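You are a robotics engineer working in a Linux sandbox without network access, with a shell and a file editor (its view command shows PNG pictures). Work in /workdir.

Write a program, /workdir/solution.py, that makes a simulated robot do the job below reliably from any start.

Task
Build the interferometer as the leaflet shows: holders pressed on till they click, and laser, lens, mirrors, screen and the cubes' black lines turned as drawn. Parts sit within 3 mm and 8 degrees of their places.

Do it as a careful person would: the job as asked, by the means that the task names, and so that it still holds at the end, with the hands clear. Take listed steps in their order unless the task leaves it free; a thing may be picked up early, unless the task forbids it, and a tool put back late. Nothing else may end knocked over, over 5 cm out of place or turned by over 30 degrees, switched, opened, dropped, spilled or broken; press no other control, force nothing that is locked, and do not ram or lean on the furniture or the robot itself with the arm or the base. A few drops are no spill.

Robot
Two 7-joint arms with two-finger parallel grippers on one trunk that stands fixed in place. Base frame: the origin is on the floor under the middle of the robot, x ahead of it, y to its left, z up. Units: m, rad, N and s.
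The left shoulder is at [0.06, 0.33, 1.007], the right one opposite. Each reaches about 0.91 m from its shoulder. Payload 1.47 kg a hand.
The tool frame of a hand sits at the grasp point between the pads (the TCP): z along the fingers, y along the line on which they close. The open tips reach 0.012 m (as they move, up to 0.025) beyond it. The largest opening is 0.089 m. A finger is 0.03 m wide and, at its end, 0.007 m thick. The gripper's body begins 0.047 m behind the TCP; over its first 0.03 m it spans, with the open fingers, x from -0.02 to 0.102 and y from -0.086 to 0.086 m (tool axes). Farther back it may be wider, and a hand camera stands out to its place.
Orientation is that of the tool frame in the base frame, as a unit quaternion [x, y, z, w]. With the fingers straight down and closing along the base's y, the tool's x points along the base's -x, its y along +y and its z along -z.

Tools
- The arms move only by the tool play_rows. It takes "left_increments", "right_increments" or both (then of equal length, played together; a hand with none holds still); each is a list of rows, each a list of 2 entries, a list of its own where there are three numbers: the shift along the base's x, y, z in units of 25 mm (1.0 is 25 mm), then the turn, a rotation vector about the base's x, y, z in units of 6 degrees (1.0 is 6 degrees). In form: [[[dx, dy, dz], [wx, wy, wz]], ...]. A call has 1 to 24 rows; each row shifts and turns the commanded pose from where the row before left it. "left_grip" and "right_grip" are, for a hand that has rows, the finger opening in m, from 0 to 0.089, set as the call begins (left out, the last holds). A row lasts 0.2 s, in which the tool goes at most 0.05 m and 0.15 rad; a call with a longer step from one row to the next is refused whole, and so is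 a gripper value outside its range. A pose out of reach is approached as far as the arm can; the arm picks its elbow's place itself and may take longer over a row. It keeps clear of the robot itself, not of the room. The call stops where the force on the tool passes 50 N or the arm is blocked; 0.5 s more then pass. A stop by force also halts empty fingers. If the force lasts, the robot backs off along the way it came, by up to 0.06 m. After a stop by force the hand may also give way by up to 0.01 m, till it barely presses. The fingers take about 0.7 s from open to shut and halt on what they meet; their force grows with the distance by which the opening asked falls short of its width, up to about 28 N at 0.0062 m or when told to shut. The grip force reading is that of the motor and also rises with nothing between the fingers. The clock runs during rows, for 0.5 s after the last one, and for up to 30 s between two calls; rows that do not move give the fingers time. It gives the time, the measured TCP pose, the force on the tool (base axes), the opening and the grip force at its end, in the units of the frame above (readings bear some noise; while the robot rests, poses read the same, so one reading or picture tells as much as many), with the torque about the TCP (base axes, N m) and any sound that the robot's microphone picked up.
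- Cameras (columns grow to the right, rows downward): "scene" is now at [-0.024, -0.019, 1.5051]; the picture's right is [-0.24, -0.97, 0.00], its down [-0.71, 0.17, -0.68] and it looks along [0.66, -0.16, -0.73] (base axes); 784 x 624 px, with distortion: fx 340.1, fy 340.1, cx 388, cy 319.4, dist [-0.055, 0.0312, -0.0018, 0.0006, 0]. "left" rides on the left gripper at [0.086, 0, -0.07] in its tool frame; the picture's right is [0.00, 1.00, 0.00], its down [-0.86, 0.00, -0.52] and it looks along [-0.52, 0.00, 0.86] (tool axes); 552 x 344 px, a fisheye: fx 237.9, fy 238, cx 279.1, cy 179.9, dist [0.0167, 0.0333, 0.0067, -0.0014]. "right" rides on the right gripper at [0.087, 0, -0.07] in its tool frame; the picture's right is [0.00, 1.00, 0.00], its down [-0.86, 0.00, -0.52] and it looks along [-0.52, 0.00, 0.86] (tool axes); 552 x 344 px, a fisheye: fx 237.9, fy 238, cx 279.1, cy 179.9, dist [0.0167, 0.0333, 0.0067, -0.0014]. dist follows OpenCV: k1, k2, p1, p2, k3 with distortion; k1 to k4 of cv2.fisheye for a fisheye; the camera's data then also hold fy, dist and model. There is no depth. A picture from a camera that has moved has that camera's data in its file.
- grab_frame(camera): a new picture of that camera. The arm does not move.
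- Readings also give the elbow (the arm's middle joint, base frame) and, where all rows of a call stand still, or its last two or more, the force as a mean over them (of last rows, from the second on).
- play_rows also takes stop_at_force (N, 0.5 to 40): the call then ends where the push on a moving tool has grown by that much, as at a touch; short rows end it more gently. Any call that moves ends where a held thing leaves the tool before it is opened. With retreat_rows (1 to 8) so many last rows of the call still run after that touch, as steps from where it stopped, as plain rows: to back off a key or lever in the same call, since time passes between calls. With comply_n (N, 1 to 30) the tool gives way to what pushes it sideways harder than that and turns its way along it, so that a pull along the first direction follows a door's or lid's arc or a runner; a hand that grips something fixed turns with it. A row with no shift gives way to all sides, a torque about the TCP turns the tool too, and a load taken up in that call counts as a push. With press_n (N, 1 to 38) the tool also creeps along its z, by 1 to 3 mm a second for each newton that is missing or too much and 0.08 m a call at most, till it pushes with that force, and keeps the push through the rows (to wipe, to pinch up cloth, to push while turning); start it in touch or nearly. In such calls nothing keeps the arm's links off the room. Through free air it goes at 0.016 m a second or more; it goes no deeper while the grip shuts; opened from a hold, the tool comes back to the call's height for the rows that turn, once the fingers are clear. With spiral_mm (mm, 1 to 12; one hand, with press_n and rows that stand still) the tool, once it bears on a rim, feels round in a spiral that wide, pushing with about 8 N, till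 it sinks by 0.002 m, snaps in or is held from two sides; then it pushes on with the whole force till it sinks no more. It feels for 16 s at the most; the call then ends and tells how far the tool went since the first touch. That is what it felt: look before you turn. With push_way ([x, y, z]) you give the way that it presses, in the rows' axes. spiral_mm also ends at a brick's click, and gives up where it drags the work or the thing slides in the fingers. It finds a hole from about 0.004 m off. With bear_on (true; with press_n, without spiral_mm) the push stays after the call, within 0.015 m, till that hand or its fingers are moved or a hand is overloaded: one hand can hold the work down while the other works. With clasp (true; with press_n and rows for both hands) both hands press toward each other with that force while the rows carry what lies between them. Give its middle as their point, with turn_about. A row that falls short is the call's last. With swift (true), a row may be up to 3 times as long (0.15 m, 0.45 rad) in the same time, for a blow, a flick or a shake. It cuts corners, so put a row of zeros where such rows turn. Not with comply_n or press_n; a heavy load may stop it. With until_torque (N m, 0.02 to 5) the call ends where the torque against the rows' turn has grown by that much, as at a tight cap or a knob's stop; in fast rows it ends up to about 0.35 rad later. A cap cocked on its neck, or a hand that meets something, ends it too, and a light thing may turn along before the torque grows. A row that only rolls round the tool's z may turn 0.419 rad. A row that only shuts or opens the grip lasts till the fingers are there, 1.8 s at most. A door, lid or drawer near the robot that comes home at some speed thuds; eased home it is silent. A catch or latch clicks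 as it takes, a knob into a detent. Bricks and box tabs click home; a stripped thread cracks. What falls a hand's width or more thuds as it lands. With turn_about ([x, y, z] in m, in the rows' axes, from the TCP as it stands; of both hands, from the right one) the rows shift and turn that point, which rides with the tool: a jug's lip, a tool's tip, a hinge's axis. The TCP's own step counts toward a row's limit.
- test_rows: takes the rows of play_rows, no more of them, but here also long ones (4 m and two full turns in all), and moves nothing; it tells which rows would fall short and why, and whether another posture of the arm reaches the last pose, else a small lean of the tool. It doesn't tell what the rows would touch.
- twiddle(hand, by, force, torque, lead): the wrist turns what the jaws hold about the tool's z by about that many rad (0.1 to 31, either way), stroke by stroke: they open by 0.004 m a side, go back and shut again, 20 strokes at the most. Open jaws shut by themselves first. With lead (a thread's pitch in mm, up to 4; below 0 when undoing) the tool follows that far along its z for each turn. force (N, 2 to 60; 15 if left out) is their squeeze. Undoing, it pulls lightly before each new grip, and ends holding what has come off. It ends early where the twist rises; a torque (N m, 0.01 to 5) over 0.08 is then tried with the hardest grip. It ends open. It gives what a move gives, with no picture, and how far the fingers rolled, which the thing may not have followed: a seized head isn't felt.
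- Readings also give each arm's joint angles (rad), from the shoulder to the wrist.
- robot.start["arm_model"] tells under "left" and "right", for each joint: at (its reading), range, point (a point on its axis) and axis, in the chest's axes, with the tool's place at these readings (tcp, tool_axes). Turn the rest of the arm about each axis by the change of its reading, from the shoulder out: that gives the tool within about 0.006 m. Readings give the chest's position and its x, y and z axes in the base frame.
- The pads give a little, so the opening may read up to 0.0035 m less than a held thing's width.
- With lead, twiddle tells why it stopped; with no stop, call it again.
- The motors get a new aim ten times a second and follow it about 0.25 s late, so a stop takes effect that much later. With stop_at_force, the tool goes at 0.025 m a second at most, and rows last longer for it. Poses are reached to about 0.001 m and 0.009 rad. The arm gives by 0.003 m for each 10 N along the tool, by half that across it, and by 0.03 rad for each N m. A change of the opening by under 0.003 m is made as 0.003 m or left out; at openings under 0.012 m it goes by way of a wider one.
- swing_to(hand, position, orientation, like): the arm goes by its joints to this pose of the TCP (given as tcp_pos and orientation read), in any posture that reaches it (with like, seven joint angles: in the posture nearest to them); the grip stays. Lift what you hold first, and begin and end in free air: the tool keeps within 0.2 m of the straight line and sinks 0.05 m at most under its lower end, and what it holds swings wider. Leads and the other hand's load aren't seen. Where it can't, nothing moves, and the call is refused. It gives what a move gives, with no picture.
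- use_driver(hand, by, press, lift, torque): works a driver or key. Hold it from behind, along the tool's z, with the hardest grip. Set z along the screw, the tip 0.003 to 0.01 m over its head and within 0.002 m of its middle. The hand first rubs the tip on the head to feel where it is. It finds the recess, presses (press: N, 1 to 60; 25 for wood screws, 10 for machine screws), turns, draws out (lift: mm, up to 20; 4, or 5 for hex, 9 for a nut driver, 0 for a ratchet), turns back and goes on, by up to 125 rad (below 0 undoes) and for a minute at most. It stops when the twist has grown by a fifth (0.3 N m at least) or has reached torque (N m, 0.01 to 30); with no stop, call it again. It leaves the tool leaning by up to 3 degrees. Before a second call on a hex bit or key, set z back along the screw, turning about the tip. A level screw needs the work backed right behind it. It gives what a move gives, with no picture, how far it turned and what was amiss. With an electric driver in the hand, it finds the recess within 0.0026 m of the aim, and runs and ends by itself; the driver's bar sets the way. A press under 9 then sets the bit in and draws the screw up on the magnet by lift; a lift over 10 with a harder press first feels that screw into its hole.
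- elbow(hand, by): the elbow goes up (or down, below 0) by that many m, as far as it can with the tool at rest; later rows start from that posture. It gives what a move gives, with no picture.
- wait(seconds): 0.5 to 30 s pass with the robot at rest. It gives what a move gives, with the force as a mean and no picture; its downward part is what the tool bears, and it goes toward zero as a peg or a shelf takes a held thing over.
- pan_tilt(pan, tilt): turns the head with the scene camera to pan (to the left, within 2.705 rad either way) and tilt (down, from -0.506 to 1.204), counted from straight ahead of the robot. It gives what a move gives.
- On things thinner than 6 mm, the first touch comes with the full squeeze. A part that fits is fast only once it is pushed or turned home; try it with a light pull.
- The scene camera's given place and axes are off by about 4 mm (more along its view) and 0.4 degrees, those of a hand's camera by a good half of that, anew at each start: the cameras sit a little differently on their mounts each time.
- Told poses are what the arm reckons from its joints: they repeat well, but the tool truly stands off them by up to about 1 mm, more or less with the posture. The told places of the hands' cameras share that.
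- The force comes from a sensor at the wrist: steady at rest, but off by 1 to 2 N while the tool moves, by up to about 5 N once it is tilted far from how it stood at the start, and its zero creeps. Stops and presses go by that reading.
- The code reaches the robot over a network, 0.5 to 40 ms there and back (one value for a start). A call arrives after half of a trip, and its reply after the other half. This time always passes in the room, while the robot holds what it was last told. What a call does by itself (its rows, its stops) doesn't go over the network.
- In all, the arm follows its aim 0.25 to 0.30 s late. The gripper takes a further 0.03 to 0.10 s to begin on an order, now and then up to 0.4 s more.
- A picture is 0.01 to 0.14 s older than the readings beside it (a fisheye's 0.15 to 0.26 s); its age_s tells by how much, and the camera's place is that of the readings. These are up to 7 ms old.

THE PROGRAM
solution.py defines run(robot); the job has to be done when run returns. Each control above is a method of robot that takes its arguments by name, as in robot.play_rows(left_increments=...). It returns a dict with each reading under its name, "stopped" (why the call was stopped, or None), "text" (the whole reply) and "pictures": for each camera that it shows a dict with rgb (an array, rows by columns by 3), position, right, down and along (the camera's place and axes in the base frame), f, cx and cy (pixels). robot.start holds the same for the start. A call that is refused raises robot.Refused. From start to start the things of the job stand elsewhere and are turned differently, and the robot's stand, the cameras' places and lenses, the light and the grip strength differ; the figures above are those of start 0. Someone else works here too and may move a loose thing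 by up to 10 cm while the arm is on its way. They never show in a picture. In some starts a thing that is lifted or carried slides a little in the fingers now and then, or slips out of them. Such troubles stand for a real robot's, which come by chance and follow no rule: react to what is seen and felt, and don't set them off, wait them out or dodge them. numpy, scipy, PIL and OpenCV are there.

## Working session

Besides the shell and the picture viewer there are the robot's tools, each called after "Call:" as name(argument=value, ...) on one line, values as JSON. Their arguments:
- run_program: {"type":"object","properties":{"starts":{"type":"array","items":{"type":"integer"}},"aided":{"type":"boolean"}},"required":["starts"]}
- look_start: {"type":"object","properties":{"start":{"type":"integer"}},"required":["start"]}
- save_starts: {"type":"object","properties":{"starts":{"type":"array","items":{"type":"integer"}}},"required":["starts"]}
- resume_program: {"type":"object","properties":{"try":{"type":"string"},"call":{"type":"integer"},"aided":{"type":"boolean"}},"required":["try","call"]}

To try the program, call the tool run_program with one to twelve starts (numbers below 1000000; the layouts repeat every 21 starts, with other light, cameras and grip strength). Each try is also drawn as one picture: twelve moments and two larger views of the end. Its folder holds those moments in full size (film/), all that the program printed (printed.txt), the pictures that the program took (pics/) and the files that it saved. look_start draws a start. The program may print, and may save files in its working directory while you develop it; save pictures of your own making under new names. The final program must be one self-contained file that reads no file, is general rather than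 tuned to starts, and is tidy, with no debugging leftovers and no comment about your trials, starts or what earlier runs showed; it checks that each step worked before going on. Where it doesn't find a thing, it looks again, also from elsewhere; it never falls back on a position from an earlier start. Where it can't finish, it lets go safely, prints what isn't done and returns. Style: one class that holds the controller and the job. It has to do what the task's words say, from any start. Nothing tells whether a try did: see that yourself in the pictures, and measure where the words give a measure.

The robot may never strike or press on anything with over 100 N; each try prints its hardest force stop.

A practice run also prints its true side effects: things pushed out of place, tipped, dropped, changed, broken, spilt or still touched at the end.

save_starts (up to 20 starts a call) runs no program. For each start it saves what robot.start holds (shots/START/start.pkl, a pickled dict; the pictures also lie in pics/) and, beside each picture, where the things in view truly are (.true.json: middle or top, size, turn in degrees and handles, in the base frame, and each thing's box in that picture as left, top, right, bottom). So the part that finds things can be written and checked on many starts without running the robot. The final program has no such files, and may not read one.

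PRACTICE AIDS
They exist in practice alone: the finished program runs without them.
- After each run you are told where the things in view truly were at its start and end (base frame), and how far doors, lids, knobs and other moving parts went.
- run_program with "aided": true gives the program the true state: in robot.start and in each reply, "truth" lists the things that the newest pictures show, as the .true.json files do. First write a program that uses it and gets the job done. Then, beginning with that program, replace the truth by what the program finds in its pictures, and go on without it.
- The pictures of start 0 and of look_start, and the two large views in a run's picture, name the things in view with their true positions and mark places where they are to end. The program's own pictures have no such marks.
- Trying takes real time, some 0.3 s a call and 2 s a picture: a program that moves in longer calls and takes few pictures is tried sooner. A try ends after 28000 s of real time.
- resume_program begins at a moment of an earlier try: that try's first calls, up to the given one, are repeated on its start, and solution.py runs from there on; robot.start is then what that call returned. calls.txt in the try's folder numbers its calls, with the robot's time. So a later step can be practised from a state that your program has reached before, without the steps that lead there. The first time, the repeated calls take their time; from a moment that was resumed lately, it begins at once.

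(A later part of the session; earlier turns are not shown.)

```bash
cd /workdir && wc -l dev/p*.py && cat dev/p1.py
```

```text
  661 dev/p1.py
  246 dev/p2.py
  156 dev/p2b.py
  876 dev/p3.py
 1939 total
"""Builds the Mach-Zehnder interferometer of the leaflet with the right arm and its hand camera.

Poses are 4 x 4 matrices in the base frame. A part's own frame has its origin in the middle of
its foot, z up and x along its longer side. The board's frame lies in the middle of its top,
with x along the long side toward the screen's end and y toward the label.
"""
import heapq
from copy import copy
from functools import cache
from itertools import islice, takewhile
from types import SimpleNamespace as Record

import cv2
import numpy as np
from scipy.ndimage import maximum_filter
from scipy.optimize import least_squares
from scipy.spatial import ConvexHull, KDTree
from scipy.spatial.transform import Rotation

MM = 1e-3
DEG = np.pi / 180
X, Y, Z = np.eye(3)


def changed(record, **fields):
    return Record(**{**vars(record), **fields})


# ---------------------------------------------------------------- poses

def pose_of(place=(0, 0, 0), turn=(0, 0, 0)):
    """The pose at a place, turned by a rotation vector."""
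    pose = np.eye(4)
    pose[:3, :3] = cv2.Rodrigues(np.array(turn, float))[0]
    pose[:3, 3] = place
    return pose


def upright(place, yaw):
    return pose_of(place, yaw * Z)


def shifted(pose, by):
    return pose_of(by) @ pose


def turned(pose, about, turn):
    """The pose after a turn about a point, given as a rotation vector."""
    return pose_of(about, turn) @ shifted(pose, -about)


def inverse(pose):
    return np.linalg.inv(pose)


def put(pose, points):
    return points @ pose[:3, :3].T + pose[:3, 3]


def turn_of(pose):
    return Rotation.from_matrix(pose[:3, :3]).as_rotvec()


def yaw_of(pose):
    return np.arctan2(pose[1, 0] - pose[0, 1], pose[0, 0] + pose[1, 1])


def heading_of(hand):
    return np.arctan2(hand[0, 1], -hand[1, 1])


def wrap(angle, period=2 * np.pi):
    return (angle + period / 2) % period - period / 2


def norm(vectors):
    return np.linalg.norm(vectors, axis=-1)


def unit(vectors):
    return vectors / (norm(vectors)[..., None] + 1e-12)


def lattice(xs, ys=None):
    """The points of a level grid, as rows."""
    return np.array([(x, y, 0.0) for x in xs for y in (xs if ys is None else ys)])


def spread_out(places, gap):
    """The places, without those that are within a gap of an earlier one."""
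    kept = []
    while len(places):
        kept.append(places[0])
        places = places[norm(places - places[0]) > gap]
    return kept


def is_near(one, other, angle=6 * DEG, gap=4 * MM):
    change = inverse(one) @ other
    return norm(change[:3, 3]) < gap and norm(turn_of(change)) < angle


def is_standing(pose):
    return pose[2, 2] > np.cos(12 * DEG)


def hand_pose(place, heading, lean=0.0):
    """Fingers down, the camera's side toward `heading`, the tips swung that way by `lean`."""
    return upright(place, heading) @ pose_of(turn=-lean * Y) @ np.diag([1.0, -1, -1, 1])


# ---------------------------------------------------------------- shapes, in mm

# Lower and upper bounds of log(red / green), log(blue / green) and log(brightness),
# each counted from the table's own colour.
COLOURS = {
    'bench': ((-0.08, -0.12, -1), (0.08, 0.12, 0.5)),
    'black': ((-0.05, -0.30, -9), (0.60, 0.30, -0.45)),
    'dark': ((0.16, -0.25, -9), (0.55, 0.25, -0.25)),
    'metal': ((0.20, -0.30, -1.3), (0.55, 0.15, 9)),
    'white': ((0.20, -0.20, -0.5), (0.45, 0.22, 9)),
    'mirror': ((-9, -0.45, -9), (0.62, 9, 9)),
    'glass': ((0.07, -0.08, -1.3), (0.28, 0.20, 9)),
    'blue': ((-9, 0.33, -9), (0.32, 9, 9)),
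    'green': ((-9, -9, -9), (0.0, -0.25, 9)),
    'red': ((0.88, -0.8, -9), (9, 0.2, 9)),
    'orange': ((0.58, -9, -9), (1.2, -0.30, 9)),
    'brass': ((0.40, -9, -9), (0.90, -0.40, 9)),
}
BENCH_COLOUR, WHITE = np.ravel(COLOURS['bench']), np.ravel(COLOURS['white'])
FACETS = 20


def prism(colour, outline, low, high, axis=2):
    """A convex solid: its bounding planes, points on its edges and spots on its faces.

    An edge point holds place, run, the normals of both faces and whether these only stand
    for one round face. A spot holds place, normal, area and the bounds of its colour.
    """
    def point(flat, level):
        return np.roll([*flat, level], axis + 1)

    def run(a, b, one, other, soft=False):
        count = int(np.clip(norm(b - a) / 3, 1, 8))
        piece = (b - a) / count * MM
        return [[*(a * MM + (i + 0.5) * piece), *piece, *one, *other, soft] for i in range(count)]

    corners = np.array(outline, float)
    sides = np.roll(corners, -1, 0) - corners
    normals = [point(n, 0) for n in unit(sides[:, ::-1] * [1, -1])]
    up, middle, is_round = point((0, 0), 1), corners.mean(0), len(corners) > 4
    planes, edges, spots = [[*up, high * MM], [*-up, -low * MM]], [], []
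    for i, (a, side, normal) in enumerate(zip(corners, sides, normals)):
        planes.append([*normal, normal @ point(a, 0) * MM])
        edges += run(point(a, low), point(a, high), normal, normals[i - 1], is_round)
        wedge = norm(side) * (normal @ point(a - middle, 0)) / 2
        for level, out, inward in ((low, -up, 0.3), (high, up, 0.7)):
            edges += run(point(a, level), point(a + side, level), normal, out)
            for along in (0.5,) if is_round else (0.25, 0.75):
                rim, share = a + along * side, 1 if is_round else 0.5
                spots.append([*point(rim, low + inward * (high - low)) * MM, *normal,
                              share * norm(side) * (high - low) / 2])
                spots.append([*point(middle + 0.65 * (rim - middle), level) * MM, *out,
                              share * wedge])
    bounds = np.tile(np.ravel(COLOURS[colour]), (len(spots), 1))
    return Record(planes=np.resize(planes, (FACETS + 2, 4)), edges=np.array(edges),
                  spots=np.c_[spots, bounds],
                  corners=[point(a, level) * MM for a in corners for level in (low, high)])


def box(colour, x, y, z):
    return prism(colour, [(x[0], y[0]), (x[1], y[0]), (x[1], y[1]), (x[0], y[1])], *z)


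def slab(colour, length, depth, z):
    return box(colour, (-length / 2, length / 2), (-depth / 2, depth / 2), z)


def rod(colour, radius, span, axis=2, middle=(0, 0)):
    angles = (np.arange(FACETS) + 0.5) * 2 * np.pi / FACETS
    return prism(colour, middle + radius * np.c_[np.cos(angles), np.sin(angles)], *span, axis)


def shape(solids):
    edges = np.vstack([solid.edges for solid in solids])
    return Record(edges=edges, spots=np.vstack([solid.spots for solid in solids]),
                  corners=np.vstack([solid.corners for solid in solids]),
                  planes=np.array([solid.planes for solid in solids]), height=edges[:, 2].max())


def resting_poses(points, downs):
    """The poses in which a body lies on a floor, with each of some directions roughly down."""
    planes, poses = ConvexHull(points).equations, []
    gaps = -planes @ [0, 0, 0.55 * points[:, 2].max(), 1]
    for down in downs:
        *normal, offset = planes[np.argmax(planes[:, :3] @ down / gaps)]
        poses.append(pose_of(-offset * Z, Rotation.align_vectors(-Z, normal)[0].as_rotvec()))
    return poses


def handles_at(model, pose, width, exact):
    """The handle at a pose whose y is the closing line, and for an exact one, some a little askew.

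    An exact handle tells how the part sits between the pads; the others only serve to lift it.
    """
    points = model.edges[::2, :3]
    wider = points[np.abs(put(inverse(pose), points)[:, 1]) > width / 2 + MM]
    handle = Record(pose=pose, width=width, wider=wider, exact=exact)
    return [handle] + [changed(handle, pose=pose @ pose_of(turn=11 * DEG * axis), exact=False)
                       for axis in (X, -X, Z, -Z) if exact]


def kind(name, solids, ways, grips, contact, tips, sides, seat=None, sink=0, faces=None):
    """One kind of part. The first solid is its body, by whose colour it is found.

    ways: how many turns about z look alike (0: round).
    grips: the hand's heading in degrees and the width, for each way to take it upright.
    contact: the point to have between the pads then. tips: the lowest that the fingers may reach.
    sides: what may point down once it has fallen over.
    seat: the height at which it bears the next part. sink: how deep it goes into what bears it.
    faces: the point and the width for a further pinch along y.
    """
    model, body = shape(solids), solids[0].edges[:, 2]
    middle = np.array([contact[0] * MM, 0, (body.min() + body.max()) / 2])
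    grips = [(heading * DEG, width * MM) for heading, width in grips]
    places = [(upright(middle, heading), width, True) for heading, width in grips]
    for way in (0, np.pi):
        places.append((pose_of(model.height / 2 * Z, (way - np.pi / 2) * X), model.height, True))
        if faces:
            places.append((upright(np.multiply(faces[0], MM), way), faces[1] * MM, True))
    if any(solid is SHAFT for solid in solids):
        places += [(upright(z * Z, way * DEG), 12.6 * MM, False)
                   for z in (0.01, 0.028) for way in range(0, 360, 15)]
    return Record(
        name=name, **vars(model), ways=ways, colour=solids[0].spots[0, 7:], grips=grips,
        handles=[handle for place in places for handle in handles_at(model, *place)],
        contact=np.array(contact) * MM, middle=middle, tips=tips * MM, seat=seat and seat * MM,
        sink=sink * MM, rests=resting_poses(model.corners, [-Z, *sides]))


def by_ends(width):
    return [(90, width), (270, width)]


def by_sides(width):
    return [(0, width), (180, width)]


SHAFT = rod('metal', 6.3, (0, 48))
HOLDER = kind(
    'holder', [rod('black', 12.5, (3, 43)), rod('metal', 15.5, (0, 4.5)),
               rod('metal', 9.6, (42, 43.15)), rod('black', 6.3, (42, 43.3))],
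    0, [(heading, 25) for heading in range(0, 360, 15)], (0, 0, 25), 7, [X, Z], seat=12, sink=7.5)
LENS = kind(
    'lens post', [rod('dark', 16.75, (-6, 6), 1, (64, 0)), SHAFT,
                  rod('glass', 11, (-6.15, 6.15), 1, (64, 0))],
    2, by_ends(33.5), (0, 0, 64), 48, [Y, -Y, X], sink=31, faces=((0, 0, 64), 12))
CRADLE = kind(
    'laser cradle', [slab('dark', 58, 26, (46, 57)), SHAFT],
    2, by_ends(58) + by_sides(26), (0, 0, 51), 36, [Y, -Y, X, Z], seat=50.5, sink=31)
CLIP = kind(
    'screen clip', [slab('green', 58, 13, (46, 60.5)), SHAFT],
    2, by_ends(58), (0, 0, 53), 36, [Y, -Y, Z], seat=50.5, sink=31, faces=((0, 0, 53), 13))
MOUNT = kind(
    'kinematic mount', [slab('dark', 40, 16, (46, 59)), box('dark', (-15, 15), (8, 15), (46, 76)),
                        rod('brass', 5.3, (18.5, 25), 1, (70, -9)),
                        rod('brass', 5.3, (18.5, 25), 1, (53, 9)), SHAFT],
    1, by_ends(40), (0, 0, 52), 36, [Y, -Y, X, -X], seat=50.5, sink=31, faces=((6, 8.5, 53), 33))
STAGE = kind(
    'cube table', [slab('blue', 33, 33, (46, 56)), SHAFT],
    4, by_ends(33) + by_sides(33), (0, 0, 51), 36, [Y, -Y, X, -X, Z], seat=50.5, sink=31)
CUBE = kind(
    'beam splitter cube',
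    [slab('glass', 24.6, 24.6, (0, 25)),
     prism('dark', [(-10.7, -12.3), (12.3, 10.7), (10.7, 12.3), (-12.3, -10.7)], 24, 25.15)],
    2, by_ends(25) + by_sides(25), (0, 0, 17), 8.5, [Y, -Y, X, -X, Z], sink=5.5)
LASER = kind(
    'laser', [slab('red', 50, 18, (0, 25)), rod('brass', 6, (24, 35), 0, (0, 13.5)),
              prism('brass', [(-8, -6), (16, 0), (-8, 6)], 24, 25.15)],
    1, by_sides(18) + by_ends(60.4), (5.1, 0, 17), 9, [Y, -Y, -X, Z], sink=6.5)
SCREEN = kind(
    'screen', [slab('white', 50, 5, (0, 50))], 2, by_ends(50), (0, 0, 32), 15, [Y, -Y], sink=10)
MIRROR = kind(
    'mirror slide', [slab('orange', 32, 8, (0, 36)), rod('mirror', 12.5, (-4.15, -3), 1, (18, 0))],
    1, by_ends(32), (0, -8, 24), 12, [Y, -Y, X, -X], sink=8.5)

# The racks' places, each with its piece of the plate, in the frame of the part that stands there.
POST_SOCKET = shape([slab('white', 30, 82, (-5, 0)), rod('white', 12.5, (0, 23))])
SLIDE_SOCKET = shape([slab('white', 56, 66, (-5, 0)), slab('white', 39, 15, (0, 8.5))])
SCREEN_SOCKET = shape([slab('white', 56, 66, (-5, 0)), slab('white', 58, 12, (0, 11))])

# The leaflet: the studs on the board, and picture by picture what goes on which, with its turn.
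STUDS = {
    'screen': (112.5, 75), 'second cube': (112.5, 0), 'far mirror': (37.5, 0),
    'near mirror': (112.5, -75), 'first cube': (37.5, -75), 'lens': (-37.5, -75),
    'laser': (-112.5, -75),
}
PICTURES = [
    [(HOLDER, stud, 0) for stud in STUDS],
    [(LENS, 'lens', 90), (CRADLE, 'laser', 0), (CLIP, 'screen', 0)],
    [(STAGE, 'second cube', 0), (STAGE, 'first cube', 0),
     (MOUNT, 'far mirror', 45), (MOUNT, 'near mirror', -135)],
    [(CUBE, 'second cube', 0), (CUBE, 'first cube', 0), (LASER, 'laser', 0), (SCREEN, 'screen', 0)],
    [(MIRROR, 'far mirror', 45), (MIRROR, 'near mirror', -135)],
]
STEPS = [Record(picture=number, stud=stud, kind=model, turn=turn * DEG)
         for number, entries in enumerate(PICTURES) for model, stud, turn in entries]
KINDS = [STAGE, CLIP, LASER, MIRROR, CUBE, CRADLE, MOUNT, HOLDER, LENS, SCREEN]
POSTS = [LENS, CRADLE, CLIP, STAGE, MOUNT]
RACKED = POSTS + [SCREEN, MIRROR]
SOCKETS = {SCREEN.name: SCREEN_SOCKET, MIRROR.name: SLIDE_SOCKET,
           **{post.name: POST_SOCKET for post in POSTS}}
RACK_FLOOR = 5 * MM

BOARD_SIZE = np.array([300, 229]) * MM
BOARD_THICKNESS = 17.3 * MM
BENCH_HEIGHT = 0.74
BEAMS = [('laser', 'near mirror'), ('near mirror', 'screen'), ('first cube', 'far mirror'),
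         ('far mirror', 'second cube')]
BEAM_POINTS = np.array([(*point, 0) for start, end in BEAMS
                        for point in np.linspace(STUDS[start], STUDS[end], 25)]) * MM
GRID = lattice(np.arange(-162.5, 163, 25) * MM, np.arange(-125, 126, 25) * MM)
DOTS = GRID[(np.abs(GRID[:, :2]) < BOARD_SIZE / 2).all(1)]
NO_DOTS = GRID[(np.abs(GRID[:, :2]) > BOARD_SIZE / 2).any(1)]


# ---------------------------------------------------------------- the hand

CAMERA = np.array([87, 0, -70]) * MM
BODY_BOXES = np.array([[(-22, -56, -77), (22, 56, -47)], [(-42, -60, -170), (42, 60, -77)],
                       [(68, -18, -100), (104, 18, -60)], [(42, -9, -130), (80, 9, -85)],
                       [(-45, -45, -290), (45, 45, -170)]]) * MM


def tip_length(opening):
    """How far the fingers reach past the TCP."""
    return np.interp(opening / MM, [20, 33, 58, 75, 89], [25, 24.5, 21, 16.5, 12]) * MM


def finger_boxes(opening):
    """The fingers, from their tips up, as boxes (lowest corner, highest corner) in the tool frame."""
    gap, tip, boxes = opening / 2 / MM, tip_length(opening) / MM, []
    for start, end, thick in ((0, 6, 8), (6, 13, 10), (13, 26, 13), (26, 40, 17), (40, 50, 28),
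                              (50, 60, 39), (60, 95, 50)):
        boxes.append([(-15, gap, tip - end), (15, gap + thick, tip - start)])
        boxes.append([(-15, -gap - thick, tip - end), (15, -gap, tip - start)])
    return np.array(boxes) * MM


def corners_of(boxes):
    """The corners of a box or of several, as rows."""
< truncated lines 357-361 >
...stack([finger_boxes(opening), BODY_BOXES])


def moved_planes(pose, planes):
    normals = planes[..., :3] @ pose[:3, :3].T
    return np.dstack([normals, planes[..., 3] + normals @ pose[:3, 3]])


# ---------------------------------------------------------------- pictures

LIKE = 0.27  # the least likeness at which a part counts as seen


def make_view(picture, hand, opening, mount_error):
    """A hand camera picture, made ready for measuring."""
    told = pose_of(picture['position'])
    told[:3, :3] = Rotation.from_matrix(
        np.c_[picture['right'], picture['down'], picture['along']]).as_matrix()
    image = cv2.GaussianBlur(picture['rgb'].astype(np.float32), (0, 0), 0.7)
    pixels = image[::2, ::2].reshape(-1, 3)
    red, green, blue = pixels.T
    bench = pixels[(green > 1.15 * red) & (green < 1.6 * red) & (blue > 0.68 * green)
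                   & (blue < 1.1 * green) & (green > 30)]
    bench = np.percentile(bench if len(bench) > 200 else pixels, 60, axis=0)
    logs = np.log((image + 6) / (bench + 6)).astype(np.float32)
    soft = np.log(image + 20)
    gx, gy = (cv2.Sobel(soft, cv2.CV_32F, i, 1 - i) / 8 for i in (1, 0))
    grain = np.dstack([(gx * gx - gy * gy).sum(2), (2 * gx * gy).sum(2)])
    grain /= maximum_filter((gx * gx + gy * gy).sum(2), 3)[..., None] + 0.05 ** 2
    boxes = finger_boxes(opening)
    view = Record(
        told=told, pose=told @ mount_error, hand=hand, image=image, grain=grain,
        tint=np.dstack([logs[..., 0] - logs[..., 1], logs[..., 2] - logs[..., 1], logs.mean(2)]),
        focal=np.array([picture['f'], picture['fy']]), bend=picture['dist'],
        centre=np.array([picture['cx'], picture['cy']]),
        fingers=moved_planes(hand, np.array(
            [np.c_[np.r_[np.eye(3), -np.eye(3)], np.r_[high, -low]] for low, high in boxes])))
    rows, columns = np.indices(image.shape[:2])
    view.open = np.float32(in_frame(view, np.dstack([columns, rows])))
    for corners in boxes:
        pixels = project(view, put(hand, corners_of(corners)))
        cv2.fillConvexPoly(view.open, cv2.convexHull(np.int32(pixels)), 0)
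    return view


def project(view, points):
    local = (points - view.pose[:3, 3]) @ view.pose[:3, :3]
    radius = norm(local[..., :2]) + 1e-12
    angle = np.arctan2(radius, local[..., 2])
    angle = angle * np.polyval([*view.bend[::-1], 1], angle * angle)
    return local[..., :2] * (angle / radius)[..., None] * view.focal + view.centre


def in_frame(view, pixels):
    """Within the picture, the fisheye's circle, and above the strip that the hand covers."""
    height, width = view.image.shape[:2]
    return ((pixels > 3).all(-1) & (pixels[..., 0] < width - 4) & (pixels[..., 1] < 0.92 * height)
            & (norm(pixels - view.centre) < 0.49 * width))


def sample(image, pixels):
    flat = pixels.reshape(len(pixels), -1, 2).astype(np.float32)
    values = cv2.remap(image, flat, None, cv2.INTER_LINEAR)
    return values.reshape(pixels.shape[:-1] + image.shape[2:])


def has_colour(tint, bounds):
    bounds, inside = np.float32(bounds), 0.5
    for i, softness in enumerate((0.08, 0.1, 0.3)):
        margin = np.minimum(tint[..., i] - bounds[..., i], bounds[..., i + 3] - tint[..., i])
        inside = np.minimum(inside, margin / softness)
    return np.maximum(inside + 0.5, 0)


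def hidden(points, eye, blinds):
    """Which points are hidden from the eye by groups of convex solids, given by their planes."""
    result = np.zeros(len(points), bool)
    for planes in blinds:
        normals = planes[..., :3].transpose(1, 0, 2)
        depth = normals @ points.T
        rate = (normals @ eye)[..., None] - depth + 1e-12
        reach = (planes[..., 3].T[..., None] - 0.05 * MM - depth) / rate
        result |= (np.where(rate < 0, reach, 0).max(0) < np.where(rate > 0, reach, 1).min(0)).any(0)
    return result


def aimed(view, things, place, level=0.0):
    """The view, knowing what may hide a place: fingers, things, and all that is below a level."""
    eye = view.pose[:3, 3]
    sight = eye + np.linspace(0, 1, 20)[:, None] * (place - eye)
    blinds = [moved_planes(thing.pose, thing.kind.planes) for thing in things
              if norm(sight - middle_of(thing)).min() < 0.065]
    return changed(view, blinds=[view.fingers, np.array([[[0, 0, 1, level]]])] + blinds)


def middle_of(thing):
    return put(thing.pose, thing.kind.height / 2 * Z)


def showing(model, pose, view):
    """The edge points and spots that an aimed view shows of a part, and their share of all."""
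    eye = put(inverse(pose), view.pose[:3, 3])
    edges, spots = model.edges, model.spots.copy()
    one, other = (((eye - edges[:, :3]) * edges[:, i:i + 3]).sum(1) > 0 for i in (6, 9))
    edges = edges[np.where(edges[:, 12] > 0, one != other, one | other)]
    spots[:, 6] *= (unit(eye - spots[:, :3]) * spots[:, 3:6]).sum(1)
    rows = np.vstack([edges, spots[spots[:, 6] > 0]])
    is_edge = np.arange(len(rows)) < len(edges)
    facing, points = ~hidden(rows[:, :3], eye, [model.planes]), put(pose, rows[:, :3])
    shown = (facing & in_frame(view, project(view, points))
             & ~hidden(points, view.pose[:3, 3], view.blinds))
    return rows[shown & is_edge], rows[shown & ~is_edge], shown[facing & is_edge].mean()


def outline(view, pose, edges):
    """Edge points as pixels, the edges' normals there, and weights for their length."""
    pixels = project(view, put(pose, edges[:, :3]))
    run = project(view, put(pose, edges[:, :3] + edges[:, 3:6])) - pixels
    return pixels, unit(run)[:, ::-1] * [-1, 1], np.minimum(norm(run) / 4, 1)


def likeness(model, pose, views, shifts=np.zeros((1, 3)), colour_weight=1.0):
    """How well edges and colours agree with a part at a pose, for each of some small shifts.

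    It runs from 0 to nearly 1, and is 0 where too little of the part would show.
    """
    def swept(rows):
        points = put(pose, rows[:, :3])
        pixels = project(view, points)
        slopes = (project(view, points[:, None] + MM * np.eye(3)) - pixels[:, None]) / MM
        return pixels[:, None] + shifts @ slopes

    scores = []
    for view in views:
        edges, spots, share = showing(model, pose, view)
        if share < 0.25 or len(spots) < 3:
            continue
        _, normals, lengths = outline(view, pose, edges)
        (nx, ny), grain, areas = normals.T, sample(view.grain, swept(edges)), np.sqrt(spots[:, 6])
        edge = lengths * (nx * nx - ny * ny) @ grain[..., 0] + lengths * 2 * nx * ny @ grain[..., 1]
        colour = areas @ has_colour(sample(view.tint, swept(spots)), spots[:, None, 7:])
        scores.append(np.sqrt(np.maximum(edge, 0) / lengths.sum())
                      * (colour / areas.sum()) ** colour_weight)
    return np.mean(scores, 0) if scores else np.zeros(len(shifts))


def best_match(model, poses, views, reach):
    """The score and pose of the best match among the poses, each shifted by up to `reach`."""
    step = norm(put(poses[0], model.contact) - views[0].pose[:3, 3]) / 170
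    shifts = lattice(np.arange(-np.ceil(reach / step), np.ceil(reach / step) + 1) * step)
    scores = np.array([likeness(model, pose, views, shifts) for pose in poses])
    i, j = np.unravel_index(scores.argmax(), scores.shape)
    return scores[i, j], shifted(poses[i], shifts[j])


def find_edges(view, pixels, normals, reach):
    """The offset of the nearest clear edge along each normal, and a weight for it."""
    offsets = np.arange(-reach - 0.75, reach + 0.8, 0.25)
    values = sample(view.image, pixels[:, None] + offsets[:, None] * normals[:, None])
    slope, offsets = norm(values[:, 4:] - values[:, :-4]), offsets[3:-3]
    before, here, after = slope[:, :-2], slope[:, 1:-1], slope[:, 2:]
    peaks = (here > before) & (here >= after)
    index = (peaks * np.sqrt(here) * np.exp(-(offsets / reach) ** 2)).argmax(1)
    at = np.arange(len(index)), index
    a, b, c = before[at], here[at], after[at]
    fine = np.clip(0.125 * (a - c) / np.minimum(a - 2 * b + c, -1e-6), -0.25, 0.25)
    return offsets[index] + fine, peaks[at] * np.minimum(b / (4 + 0.08 * values.mean((1, 2))), 1)


def fit_part(model, pose, views, spread, axes=np.eye(3), expected=None):
    """Draws a part's pose onto the edges in some views.

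    spread tells by how many mm and degrees, along and about the axes (columns) through the part's
    contact point, it may differ from the expected pose.
    """
    expected = pose if expected is None else expected
    pivot = pose_of(put(expected, model.contact))
    pivot[:3, :3] = axes
    scale = np.array(spread) * np.repeat([MM, DEG], 3)

    def posed(change):
        return pivot @ pose_of(*np.split(change * scale, 2)) @ inverse(pivot) @ expected

    start = inverse(pivot) @ pose @ inverse(expected) @ pivot
    change = np.r_[start[:3, 3], turn_of(start)] / scale
    for reach in (3, 2.5, 2, 2, 1.5, 1.5):
        rows = [np.zeros((1, 8))]
        for view in views:
            edges = showing(model, posed(change), view)[0]
            if len(edges) < 12:
                continue
            pixels, normals, lengths = outline(view, posed(change), edges)
            offsets, clarity = find_edges(view, pixels, normals, reach)
            moved = project(view, np.array([put(posed(change + nudge), edges[:, :3])
                                            for nudge in 0.01 * np.eye(6)]))
            rows.append(np.c_[((moved - pixels) * normals).sum(2).T / 0.01, offsets,
                              clarity * lengths])
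        rows = np.vstack(rows)
        slopes, offsets, weights, step = rows[:, :6], rows[:, 6], rows[:, 7], np.zeros(6)
        for _ in range(4):
            trust = weights / (1 + ((offsets - slopes @ step) / (0.4 * reach)) ** 2) / 0.8 ** 2
            step = np.linalg.solve(slopes.T * trust @ slopes + np.eye(6),
                                   slopes.T @ (trust * offsets) - change)
        change = change + step
    return posed(change)


# ---------------------------------------------------------------- the board

def search_board(view, level, yaws):
    """A rough pose of the board, from its pale plate and its red beams seen from above."""
    cell, half = 4 * MM, 52
    xs, ys = np.arange(0.25, 1.15, cell), np.arange(-0.9, 0.45, cell)
    pixels = project(view, np.stack(np.broadcast_arrays(xs[:, None], ys, level), -1))
    tint = sample(view.tint, pixels) * in_frame(view, pixels)[..., None]
    plate = has_colour(tint, WHITE)
    beams = np.clip(tint[..., 0] - 0.42, 0, 0.2) * 5 * (cv2.blur(plate, (7, 7)) > 0.4)
    seen = cv2.GaussianBlur(np.dstack([plate, beams]).astype(np.float32), (0, 0), 1)
    best = -1, None
    for yaw in yaws:
        def cells(points):
            flat = put(upright((0, 0, 0), yaw), np.c_[points, np.zeros(len(points))])
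            return np.int32((flat[:, 1::-1] / cell + half) * 16)

        sketch = np.zeros((2, 2 * half + 1, 2 * half + 1), np.float32)
        corners = np.array([(-1, -1), (1, -1), (1, 1), (-1, 1)]) * BOARD_SIZE / 2
        cv2.fillConvexPoly(sketch[0], cells(corners), 1, shift=4)
        for ends in BEAMS:
            cv2.polylines(sketch[1], [cells(np.array([STUDS[e] for e in ends]) * MM)], False, 3,
                          shift=4)
        scores = cv2.matchTemplate(seen, np.dstack(sketch), cv2.TM_CCOEFF_NORMED)
        i, j = np.unravel_index(scores.argmax(), scores.shape)
        if scores[i, j] > best[0]:
            best = scores[i, j], upright((xs[i + half], ys[j + half], level), yaw)
    return best[1]


def find_dots(view, board, reach, dots=DOTS):
    """Those dots of the board's grid that show clean, and their pixels."""
    patch = lattice(np.arange(-9, 9.1, 0.6) * MM)
    radius, grey = norm(patch), view.image.mean(2)
    ring = (radius > 4.6 * MM) & (radius < 7 * MM)
    places = dots.copy()
    for limit in (reach, 5 * MM, 4.4 * MM):
        values = sample(grey, project(view, put(board, places[:, None] + patch)))
        ground = np.median(values[:, ring], axis=1) + 1e-3
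        ink = np.clip(0.9 - values / ground[:, None], 0, 1) * (radius < limit)
        places += ink @ patch / (ink.sum(1)[:, None] + 1e-6)
    pixels = project(view, put(board, places))
    clean = ((values[:, ring].std(1) < 0.065 * ground) & (ink.max(1) > 0.12) & (ground > 30)
             & in_frame(view, pixels))
    return dots[clean], pixels[clean]


def is_off_by_rows(view, board):
    """Whether the board's rim or its red beams show that a pose is off by whole rows of dots."""
    pixels = project(view, put(board, DOTS))
    bare = has_colour(sample(view.tint, pixels), BENCH_COLOUR) * sample(view.open, pixels)
    dots, pixels = find_dots(view, board, 5 * MM, NO_DOTS)
    if (bare > 0.5).sum() > 4 or (norm(project(view, put(board, dots)) - pixels) < 1).sum() > 2:
        return True
    shifts = lattice(np.arange(-4, 5) * 25 * MM)[:, None, None]
    across = np.array([0, 1, -1])[:, None] * (X - Y) * 6 * MM
    pixels = project(view, put(board, shifts + BEAM_POINTS[:, None] + across))
    red = sample(view.tint, pixels)[..., 0]
    line = np.clip((red[..., 0] - red[..., 1:].max(2)) / 0.2, 0, 1) * (red.min(2) > 0.2)
    scores = (line * sample(view.open, pixels).min(2)).sum(1)
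    return scores.max() > 1.2 * scores[len(scores) // 2] + 16


def fit_board(view, board, reaches=(7 * MM, 5 * MM)):
    """The board's pose in a view from a near guess, or None where its marks don't bear that out."""
    scale = np.array([8 * MM, 8 * MM, 3 * MM, 0.4 * DEG, 0.4 * DEG, 3 * DEG])
    for reach in reaches:
        dots, pixels = find_dots(view, board, reach)
        if len(dots) < 10:
            return None

        def misfit(change):
            trial = board @ pose_of(*np.split(change * scale, 2))
            return np.r_[(project(view, put(trial, dots)) - pixels).ravel() / 0.15, change]

        fit = least_squares(misfit, np.zeros(6), loss='soft_l1')
        board = board @ pose_of(*np.split(fit.x * scale, 2))
    close = norm(project(view, put(board, dots)) - pixels) < 0.6
    return None if close.sum() < max(10, 0.7 * len(dots)) or is_off_by_rows(view, board) else board


def fit_mount(views, board, felt_height=None):
    """The hand camera's true offset from its told place, and the board's pose, from views of it."""
    def unpack(guess):
        return (pose_of(guess[:3] * MM, guess[3:6] * DEG),
                board @ upright(guess[6:9] * MM, guess[9] * DEG))

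    def misfit(guess):
        error, level_board = unpack(guess)
        terms = [guess[:3] / 2.5, guess[3:6] / 0.25]
        if felt_height is not None:
            terms.append([(level_board[2, 3] - felt_height) / (0.3 * MM)])
        for view in views:
            gap = inverse(view.told @ error) @ level_board @ inverse(view.board) @ view.pose
            far = max(1, (view.pose[2, 3] - board[2, 3]) / 0.25) ** 2
            terms += [gap[:3, 3] / (0.5 * MM * far), turn_of(gap) / (0.1 * DEG * far)]
        return np.concatenate(terms)

    return unpack(least_squares(misfit, np.zeros(10)).x)
```

```bash
cd /workdir && cat dev/p2.py dev/p2b.py
```

```text
# ---------------------------------------------------------------- things on the table

# How many mm and degrees a part may be off, along and about x, y and z.
RESTING, SEATED = (6, 6, 0.5, 0.3, 0.3, 8), (0.7, 0.7, 3, 0.5, 0.5, 8)
LEANING, GRIPPED = (4, 4, 4, 5, 5, 5), (0.7, 0.3, 0.7, 0.3, 0.7, 1)
QUARTER_TURNS = Rotation.create_group('O').as_rotvec()
WORKSPACE = np.stack(np.broadcast_arrays(
    np.arange(0.38, 1.06, 3 * MM)[:, None], np.arange(-0.85, 0.35, 3 * MM), 0.0), -1)


def colour_map(views, bounds, level):
    """How well the views agree on a colour, over the workspace at a level."""
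    points = WORKSPACE + level * Z
    total, count = np.zeros((2,) + points.shape[:-1])
    for view in views:
        pixels = project(view, points)
        clear = sample(view.open, pixels)
        total += clear * has_colour(sample(view.tint, pixels), bounds)
        count += clear
    return total / np.maximum(count, min(len(views), 2))


def large_patches(mask):
    """The places of the workspace that lie in large connected patches of a mask."""
    _, labels, stats, _ = cv2.connectedComponentsWithStats(np.uint8(mask))
    return np.float32(WORKSPACE[(labels > 0) & (stats[labels, cv2.CC_STAT_AREA] > 600)][:, :2])


def bench_outline(views, level):
    top = colour_map(views, BENCH_COLOUR, level)
    return cv2.convexHull(large_patches(cv2.blur(top, (3, 3)) > 0.5))


def leaflet_points(views, board, level):
    """Points on the leaflet, which leans back from the long white edge behind the board."""
    behind = put(inverse(board), WORKSPACE)[..., 1] > BOARD_SIZE[1] / 2 + 0.03
    paper = large_patches(behind & (colour_map(views, WHITE, level) > 0.4))
    if not len(paper):
        return np.zeros((0, 3))
    corners = cv2.approxPolyDP(cv2.convexHull(paper), 0.008, True)[:, 0]
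    sides, back = np.roll(corners, -1, 0) - corners, board[:3, 1]
    front = np.argmax(np.abs(sides @ board[:2, 0]) - 2 * (corners + sides / 2) @ back[:2])
    edge = corners[front] + np.linspace(-0.03, 1.03, 50)[:, None] * sides[front]
    rise = np.arange(0, 0.3, 0.01)[:, None, None] * (Z + 0.25 * back)
    return (np.c_[edge, np.full(len(edge), level)] + rise).reshape(-1, 3)


def colour_peaks(views, bounds, level):
    """Places on a level where a patch of a colour shows, the clearest first."""
    match = cv2.GaussianBlur(colour_map(views, bounds, level), (0, 0), 1.3)
    peaks = match > np.maximum(0.3, 0.6 * maximum_filter(match, 7))
    return spread_out(WORKSPACE[peaks][np.argsort(-match[peaks])] + level * Z, 0.018)


def colour_clouds(views, bounds, floor):
    """The places over a floor that lie amid a patch of a colour in all views, the clearest first."""
    levels = floor + np.arange(4, 110, 8) * MM
    match = np.array([cv2.GaussianBlur(colour_map(views, bounds, z), (0, 0), 3) for z in levels])
    amid = match > np.maximum(0.15, 0.88 * maximum_filter(match.max(0), 11))
    return (WORKSPACE + levels[:, None, None, None] * Z)[amid][np.argsort(-match[amid])]


def spun(model, pose, angles):
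    """A part's pose, turned about the vertical by each of some angles in degrees."""
    return [turned(pose, put(pose, model.middle), angle * DEG * Z) for angle in angles]


def locate(model, pose, views, things, reach, swing, spread=RESTING):
    """The score and pose of the best match within `reach` and `swing` degrees of a pose."""
    rim = pose[2, 3] + model.sink if model in RACKED and is_standing(pose) else 0.0
    views = [aimed(view, things, put(pose, model.middle), rim) for view in views]
    if abs(pose[2, 2]) > 0.99:
        swing = min(swing, 180 / model.ways) if model.ways else 0
    poses = spun(model, pose, np.arange(-swing, swing + 1, 10))
    score, pose = best_match(model, poses, views, reach)
    if score < 0.2:
        return score, pose
    pose = best_match(model, spun(model, pose, (-5, -2.5, 0, 2.5, 5)), views, 2 * MM)[1]
    pose = fit_part(model, pose, views, spread)
    return likeness(model, pose, views)[0], pose


def locate_held(model, taken, width, view, caution):
    """The pose of a part between the pads: as it was taken, unless it has clearly slid or swung.

    It goes by the edges clear of the pads, and little by colour, as the faces glare so close up.
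    """
    pivot, across, matches = put(taken, model.contact), view.hand[:3, 1], [(LIKE, taken)]
    aside = np.abs(put(inverse(view.hand) @ taken, model.edges[:, :3])[:, 1])
    model = changed(model, edges=model.edges[np.abs(aside - width / 2) > 1.2 * MM])
    ahead, shifts = unit(np.cross(across, Z)), np.arange(-2, 2, 0.5)[:, None] * MM * Z
    for slide, swing, _ in lattice(np.arange(0, 37, 4) * MM, np.arange(-16, 17, 4) * DEG):
        pose = shifted(turned(taken, pivot, swing * across), -slide * Z)
        if slide or swing:
            pose = shifted(pose, shifts[likeness(model, pose, [view], shifts, 0.25).argmax()])
        pose = fit_part(model, pose, [view], GRIPPED, np.c_[ahead, across, np.cross(ahead, across)])
        doubt = caution * (0.08 * bool(slide or swing) + 2 * slide + 1.2 * abs(swing))
        matches.append((likeness(model, pose, [view], colour_weight=0.25)[0] - doubt, pose))
    return best_of(matches)[1]


def rough_likeness(model, places, turns, views, blur):
    """The likeness for many places of a part's middle and turns of it, whatever may hide it."""
    def mean(which, values, weights):
        return (np.bincount(which, values * weights, len(places))
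                / (np.bincount(which, weights, len(places)) + 1e-6))

    def pixels_of(which, points):
        arms = np.einsum('nij,nj->ni', matrices[which], points - model.middle)
        return project(view, places[which] + arms)

    def values_at(image, pixels):
        columns, rows = np.clip(pixels + 0.5, 0, np.array(image.shape[1::-1]) - 1).astype(int).T
        return image[rows, columns]

    edges, spots, matrices, total = model.edges[::3], model.spots[::2], turns.as_matrix(), 0
    for view in views:
        sight = unit(turns.inv().apply(view.pose[:3, 3] - places))
        one, other = sight @ edges[:, 6:9].T > 0, sight @ edges[:, 9:12].T > 0
        which, shown = np.nonzero(np.where(edges[:, 12] > 0, one != other, one | other))
        pixels = pixels_of(which, edges[shown, :3])
        run = pixels_of(which, edges[shown, :3] + edges[shown, 3:6]) - pixels
        (x, y), grain = unit(run).T, values_at(cv2.GaussianBlur(view.grain, (0, 0), blur), pixels)
        edge = mean(which, (y * y - x * x) * grain[:, 0] - 2 * x * y * grain[:, 1], norm(run))
        areas = sight @ spots[:, 3:6].T * spots[:, 6]
        which, shown = np.nonzero(areas > 0)
        colour = has_colour(values_at(view.tint, pixels_of(which, spots[shown, :3])), spots[shown, 7:])
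        total += np.sqrt(np.maximum(edge, 0.01)) * mean(which, colour, np.sqrt(areas[areas > 0]))
    return total


def guess_poses(model, places, floor, views, chance):
    """Likely poses of a part that may lie anyhow over a floor, with its middle near some places.

    Of many guesses, the better ones are varied and compared again, ever more finely.
    """
    def over_floor(places, turns):
        depths = (turns.as_matrix()[:, 2] @ (model.middle - model.corners).T).max(1)
        return np.c_[places[:, :2], np.maximum(places[:, 2], floor + depths - MM)]

    count = 6000
    rests = Rotation.from_matrix(chance.choice(model.rests, count)[:, :3, :3])
    leans = chance.normal(size=(count, 3)) * chance.choice([0, 10, 30], (count, 1)) * DEG
    spins = chance.uniform(0, 2 * np.pi, (count, 1)) * Z
    turns = Rotation.from_rotvec(spins) * Rotation.from_rotvec(leans) * rests
    places = over_floor(chance.choice(places, count), turns)
    scores = rough_likeness(model, places, turns, views, 4)
    for count, blur in ((240, 3.5), (120, 3), (80, 2.5), (60, 2), (40, 1.5), (30, 1), (20, 0.7)):
        best = np.repeat(np.argsort(-scores)[:count], 24)
        change = chance.normal(size=(len(best), 6)) * blur
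        change[::24] = 0
        turns = Rotation.from_rotvec(change[:, 3:] * 2.5 * DEG) * turns[best]
        places = over_floor(places[best] + change[:, :3] * MM, turns)
        scores = rough_likeness(model, places, turns, views, blur)
        best = scores.reshape(count, 24).argmax(1) + 24 * np.arange(count)
        places, turns, scores = places[best], turns[best], scores[best]
    return [pose_of(*guess) @ pose_of(-model.middle) for guess in zip(places, turns.as_rotvec())]


def locate_anyhow(model, places, floor, views, things, chance):
    """The pose of the best match near some places, for a part that may lie anyhow."""
    def flips(pose):
        return [pose @ turned(np.eye(4), model.middle, turn) for turn in QUARTER_TURNS]

    def merit(pose):
        length = sum(outline(view, pose, showing(model, pose, view)[0])[2].sum() for view in sights)
        return likeness(model, pose, sights)[0] * length ** 0.3 * (1 + 0.003 * pose[2, 2])

    def is_possible(pose):
        return put(pose, model.corners)[:, 2].min() > floor - 6 * MM

    sights, guesses = [aimed(view, things, places.mean(0)) for view in views], []
    for _ in range(3):
        guesses += guess_poses(model, places, floor, views, chance)
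        pose = max((fit_part(model, guess, sights, LEANING) for guess in guesses), key=merit)
        places, guesses = [put(pose, model.middle)], list(filter(is_possible, flips(pose)))
        if likeness(model, pose, sights)[0] < 0.7 * LIKE:
            break
    return max(guesses, key=merit, default=pose)


def credit(model, pose, views, things):
    """A match's likeness, lessened where much of it would be hidden or inside other things.

    The screen is so plain that it resembles many a thing, and has to match all the better.
    """
    sights = [aimed(view, things, put(pose, model.middle)) for view in views]
    shown = np.mean([showing(model, pose, view)[2] for view in sights])
    spots = model.spots[model.spots[:, 2] >= model.sink * is_standing(pose)]
    core, inside = put(pose, spots[:, :3] - 2 * MM * spots[:, 3:6]), False
    for thing in things:
        planes = moved_planes(thing.pose, thing.kind.planes)
        inside |= (planes[..., :3] @ core.T < planes[..., 3:]).all(1).any(0)
    score = likeness(model, pose, sights)[0] ** (2.5 if model is SCREEN else 1)
    return score * min(1, shown / 0.6) * max(0, 1 - 5 * np.mean(inside))


def best_of(matches):
    return max(matches, key=lambda match: match[0], default=(0, None))


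def masked(view, bench, things):
    """The view, with some things and all that is beyond the table's points counted as covered."""
    mask, pixels = np.zeros_like(view.open), project(view, bench)
    patches = [(pixels[norm(pixels - view.centre) < 400], 1)]
    for pixels, value in patches + [(project(view, points_of([thing])), 0) for thing in things]:
        if len(pixels):
            cv2.fillConvexPoly(mask, cv2.convexHull(np.int32(pixels)), value)
    return changed(view, open=view.open * mask)


def search_parts(model, views, floor, things, allowed):
    """What looks like a kind of part standing on a floor at allowed places, the best first."""
    def free(place, others):
        return allowed(place) and all(
            norm((place - other.pose[:3, 3])[:2]) > 0.028 for other in others)

    def hindrance(view):
        around = project(view, peak + 0.025 * np.array([0 * X, X, Y, -X, -Y]))
        return norm(view.pose[:3, 3] - peak) / (sample(view.open, around).mean() ** 2 + 0.01)

    found = []
    for peak in colour_peaks(views, model.colour, floor + model.contact[2]):
        if free(peak, things):
            best = sorted(views, key=hindrance)[:3]
            score, pose = locate(model, upright((*peak[:2], floor), 0), best, things, 0.014, 180)
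            found.append(Record(kind=model, pose=pose, score=score, step=None))
    kept = []
    for part in sorted(found, key=lambda part: -part.score):
        if part.score > LIKE and free(part.pose[:3, 3], things + kept):
            kept.append(part)
    return kept


def points_of(things):
    return np.vstack([np.zeros((0, 3))] + [put(t.pose, t.kind.edges[:, :3]) for t in things])


def settled(part):
    """A part's pose, made quite upright if it stands."""
    if not is_standing(part.pose):
        return part.pose
    contact = part.kind.contact
    return upright(put(part.pose, contact), yaw_of(part.pose)) @ pose_of(-contact)


# ---------------------------------------------------------------- the arm

UPPER_ARM, FOREARM, FOREARM_SLANT = 0.2977, 0.3512, 12.75 * DEG
WRIST_BACK, WRIST_ASIDE, FULL_STRETCH = 0.2468, 0.076, 0.64
PAD_SPOTS = lattice(np.arange(-14, 15) * MM, np.r_[1:6, 6:17:2] * MM).T[:2]
LEANS = np.array([hand_pose(0 * Z, 0, lean * DEG) for lean in range(0, 360, 6)])


def posture(shoulder, hand):
    """With the elbow up: the wrist's distance from the shoulder, its bend and its roll."""
    fingers = hand[:3, 2]
    flange = hand[:3, 3] - WRIST_BACK * fingers - shoulder
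    forearm = unit(flange * [1, 1, 0])
    for _ in range(4):
        aside = unit(forearm - (forearm @ fingers) * fingers)
        wrist = flange - WRIST_ASIDE * aside
        stretch, line = norm(wrist), unit(wrist)
        dip = FOREARM_SLANT + np.arccos(min(
            (stretch ** 2 + FOREARM ** 2 - UPPER_ARM ** 2) / (2 * stretch * FOREARM), 1))
        forearm = np.cos(dip) * line + np.sin(dip) * unit(line[2] * line - Z)
    bend = np.arccos(forearm @ fingers) * np.sign(aside[:2] @ flange[:2])
    return stretch, bend, np.arctan2(aside @ hand[:3, 1], aside @ hand[:3, 0])


def strain(shoulder, hand):
    """How awkward a pose is for the arm: 0 is easy, infinite is out of the question."""
    stretch, bend, roll = posture(shoulder, hand)
    if stretch > FULL_STRETCH or bend < 10 * DEG or abs(roll) > 160 * DEG:
        return np.inf
    return (max(0, stretch - 0.620) / 0.01 + max(0, 28 - bend / DEG) / 6
            + (abs(roll) / np.pi) ** 2)


def clearance(hand, opening, points):
    """The least gap between the hand and some points, as it comes straight down to a pose."""
    points = points[(norm(points - hand[:3, 3]) < 0.3) & (points[:, 2] > hand[2, 3] - 0.045)]
    boxes = hand_boxes(opening)
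    local = put(inverse(hand), np.vstack([points - drop * Z for drop in (0, 0.012, 0.03, 0.055)]))
    local = local[(np.abs(local - [0.03, 0, -0.14]) < [0.09, 0.11, 0.18]).all(1)]
    beyond = np.abs(local[:, None] - boxes.mean(1)) - (boxes[:, 1] - boxes[:, 0]) / 2
    return norm(np.maximum(beyond, 0)).min(initial=1.0)


def by_cost(options, *tolls):
    """The options that can be afforded, the cheapest first, with some tolls added to their cost.

    A toll is a function of an option, and is only worked out where it matters.
    """
    queue = sorted((option.cost, i, 0) for i, option in enumerate(options))
    while queue and queue[0][0] < np.inf:
        cost, i, paid = heapq.heappop(queue)
        if paid < len(tolls):
            heapq.heappush(queue, (cost + tolls[paid](options[i]), i, paid + 1))
        else:
            yield changed(options[i], cost=cost)


def holds_at(hand, width, cost):
    """The holds with the hand at a pose in a part's frame: opening amply, or just enough."""
    return [Record(hand=hand, width=width, opening=width + play, cost=cost + more, stopover=None)
            for play, more in ((14 * MM, 0), (7 * MM, 3)) if width + play < 0.089]


def grasps(model):
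    """The holds on a standing part, with the pads on its contact point."""
    holds = []
    for lean in np.arange(0, 46, 2.5) * DEG:
        past = (model.contact[2] - model.tips - 15 * MM * np.sin(lean)) / np.cos(lean)
        for heading, width in model.grips:
            hand = hand_pose(model.contact, heading, lean) @ pose_of((past - tip_length(width)) * Z)
            holds += holds_at(hand, width, lean / (8 * DEG))
    return holds


def pad_places(handle, hand, rests):
    """Shifts a hand at a part's handle so that the pads cover that, and nothing wider.

    rests tells for each pose of the part how far below the handle the fingers may reach. Gives
    poses of the hand in the part's frame, each with how far within the pads the handle then is:
    the best of all, the best with the fingers kept high, and that with them kept to either side.
    """
    (x, past), width = PAD_SPOTS, handle.width
    margins, low = np.minimum(15 * MM - np.abs(x), past) - 0.01 * np.abs(x), False
    for pose, depth in rests:
        aside, across, along = -(pose @ hand)[2, :3]
        reach = x * aside + past * along + 15 * MM * abs(aside)
        margins[reach + (width / 2 + 7 * MM) * abs(across) > min(depth, 17 * MM)] = 0
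        low |= reach > 5 * MM
    wider = put(inverse(hand), handle.wider)[..., None]
    margins[((np.abs(wider[:, 0] - x) < 17.5 * MM) & (wider[:, 2] < past + 2.5 * MM)).any(0)] = 0
    best = {np.argmax(margins * choice) for choice in (1, ~low, x > 9 * MM, x < -9 * MM)}
    return [(hand @ pose_of((x[i], 0, past[i] - tip_length(width))), margins[i])
            for i in best if margins[i] > 0]


def pinches(model, poses, floor_under, exact):
    """The holds with which the hand comes from above at each of some poses of a part."""
    holds, ups = [], np.array(poses)[:, 2]
    for handle in (handle for handle in model.handles if handle.exact or not exact):
        places = (poses @ handle.pose)[:, :3, 3]
        rests = list(zip(poses, places[:, 2] - floor_under(places) - 0.3 * MM))
        doubt = 30 * norm(handle.pose[:3, 3] - model.middle) + 2 * (not handle.exact)
        for hand in handle.pose @ LEANS:
            _, across, along, _ = (ups @ hand).T
            if along.max() < -0.4 and np.abs(across).max() < 0.72:
                cost = doubt + 6 * sum(1 + along + np.abs(across))
                for pose, margin in pad_places(handle, hand, rests):
                    holds += holds_at(pose, handle.width, cost + 6 * MM / margin)
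    return holds


def touches(part):
    """The holds, of no width, in which the tips of the shut fingers rest on top of a part."""
    spots = put(part.pose, part.kind.spots[part.kind.spots[:, 3:6] @ part.pose[2, :3] > 0.55, :3])
    spots = spots[spots[:, 2] > spots[:, 2].max() - 3 * MM]
    middle, holds = put(part.pose, part.kind.middle), []
    for spot in spread_out(spots[np.argsort(norm(spots - middle))], 0.015):
        for heading, lean, _ in lattice(range(0, 360, 15), range(-18, 67, 6)) * DEG:
            hand = hand_pose(spot, heading, lean) @ pose_of((15 * MM * np.sign(lean), 0, -tip_length(0)))
            holds.append(Record(hand=inverse(part.pose) @ hand, width=0, opening=MM,
                                cost=3 * abs(lean) + 50 * norm(spot - middle)))
    return holds


def one_of_each_turn(holds, field):
    """The holds, without those in which a pose is turned as in an earlier one."""
    turns = []
    for hold in holds:
        turn = getattr(hold, field)[:3, :3]
        if not any(np.allclose(turn, other) for other in turns):
            turns.append(turn)
            yield hold


def within_reach(shoulder, hand):
    """The pose, drawn toward the shoulder if it is too far out."""
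    inward = unit((shoulder - hand[:3, 3] + WRIST_BACK * hand[:3, 2]) * [1, 1, 0])
    return shifted(hand, 1.1 * max(0, posture(shoulder, hand)[0] - FULL_STRETCH) * inward)


def path_between(start, goal, shoulder, stride, sweep=0.13):
    """Poses in short steps from one to another, turning about z the way that the wrist allows."""
    ahead = np.arctan2(*((start + goal)[:3, 3] / 2 - shoulder)[1::-1])
    spin = wrap(heading_of(goal) - ahead) - wrap(heading_of(start) - ahead)
    tilt, shift = turn_of(upright(0 * Z, -spin) @ goal @ inverse(start)), (goal - start)[:3, 3]
    count = int(np.ceil(max(norm(shift) / stride, (np.hypot(spin, norm(tilt))
                                                   + abs(tilt[2])) / sweep, 1e-6)))
    return [upright(start[:3, 3] + share * shift, share * spin) @ pose_of(turn=share * tilt)
            @ shifted(start, -start[:3, 3]) for share in np.arange(1, count + 1) / count]


def row_between(start, goal):
    return [((goal - start)[:3, 3] / 0.025).round(6).tolist(),
            (turn_of(goal @ inverse(start)) / (6 * DEG)).round(6).tolist()]
```

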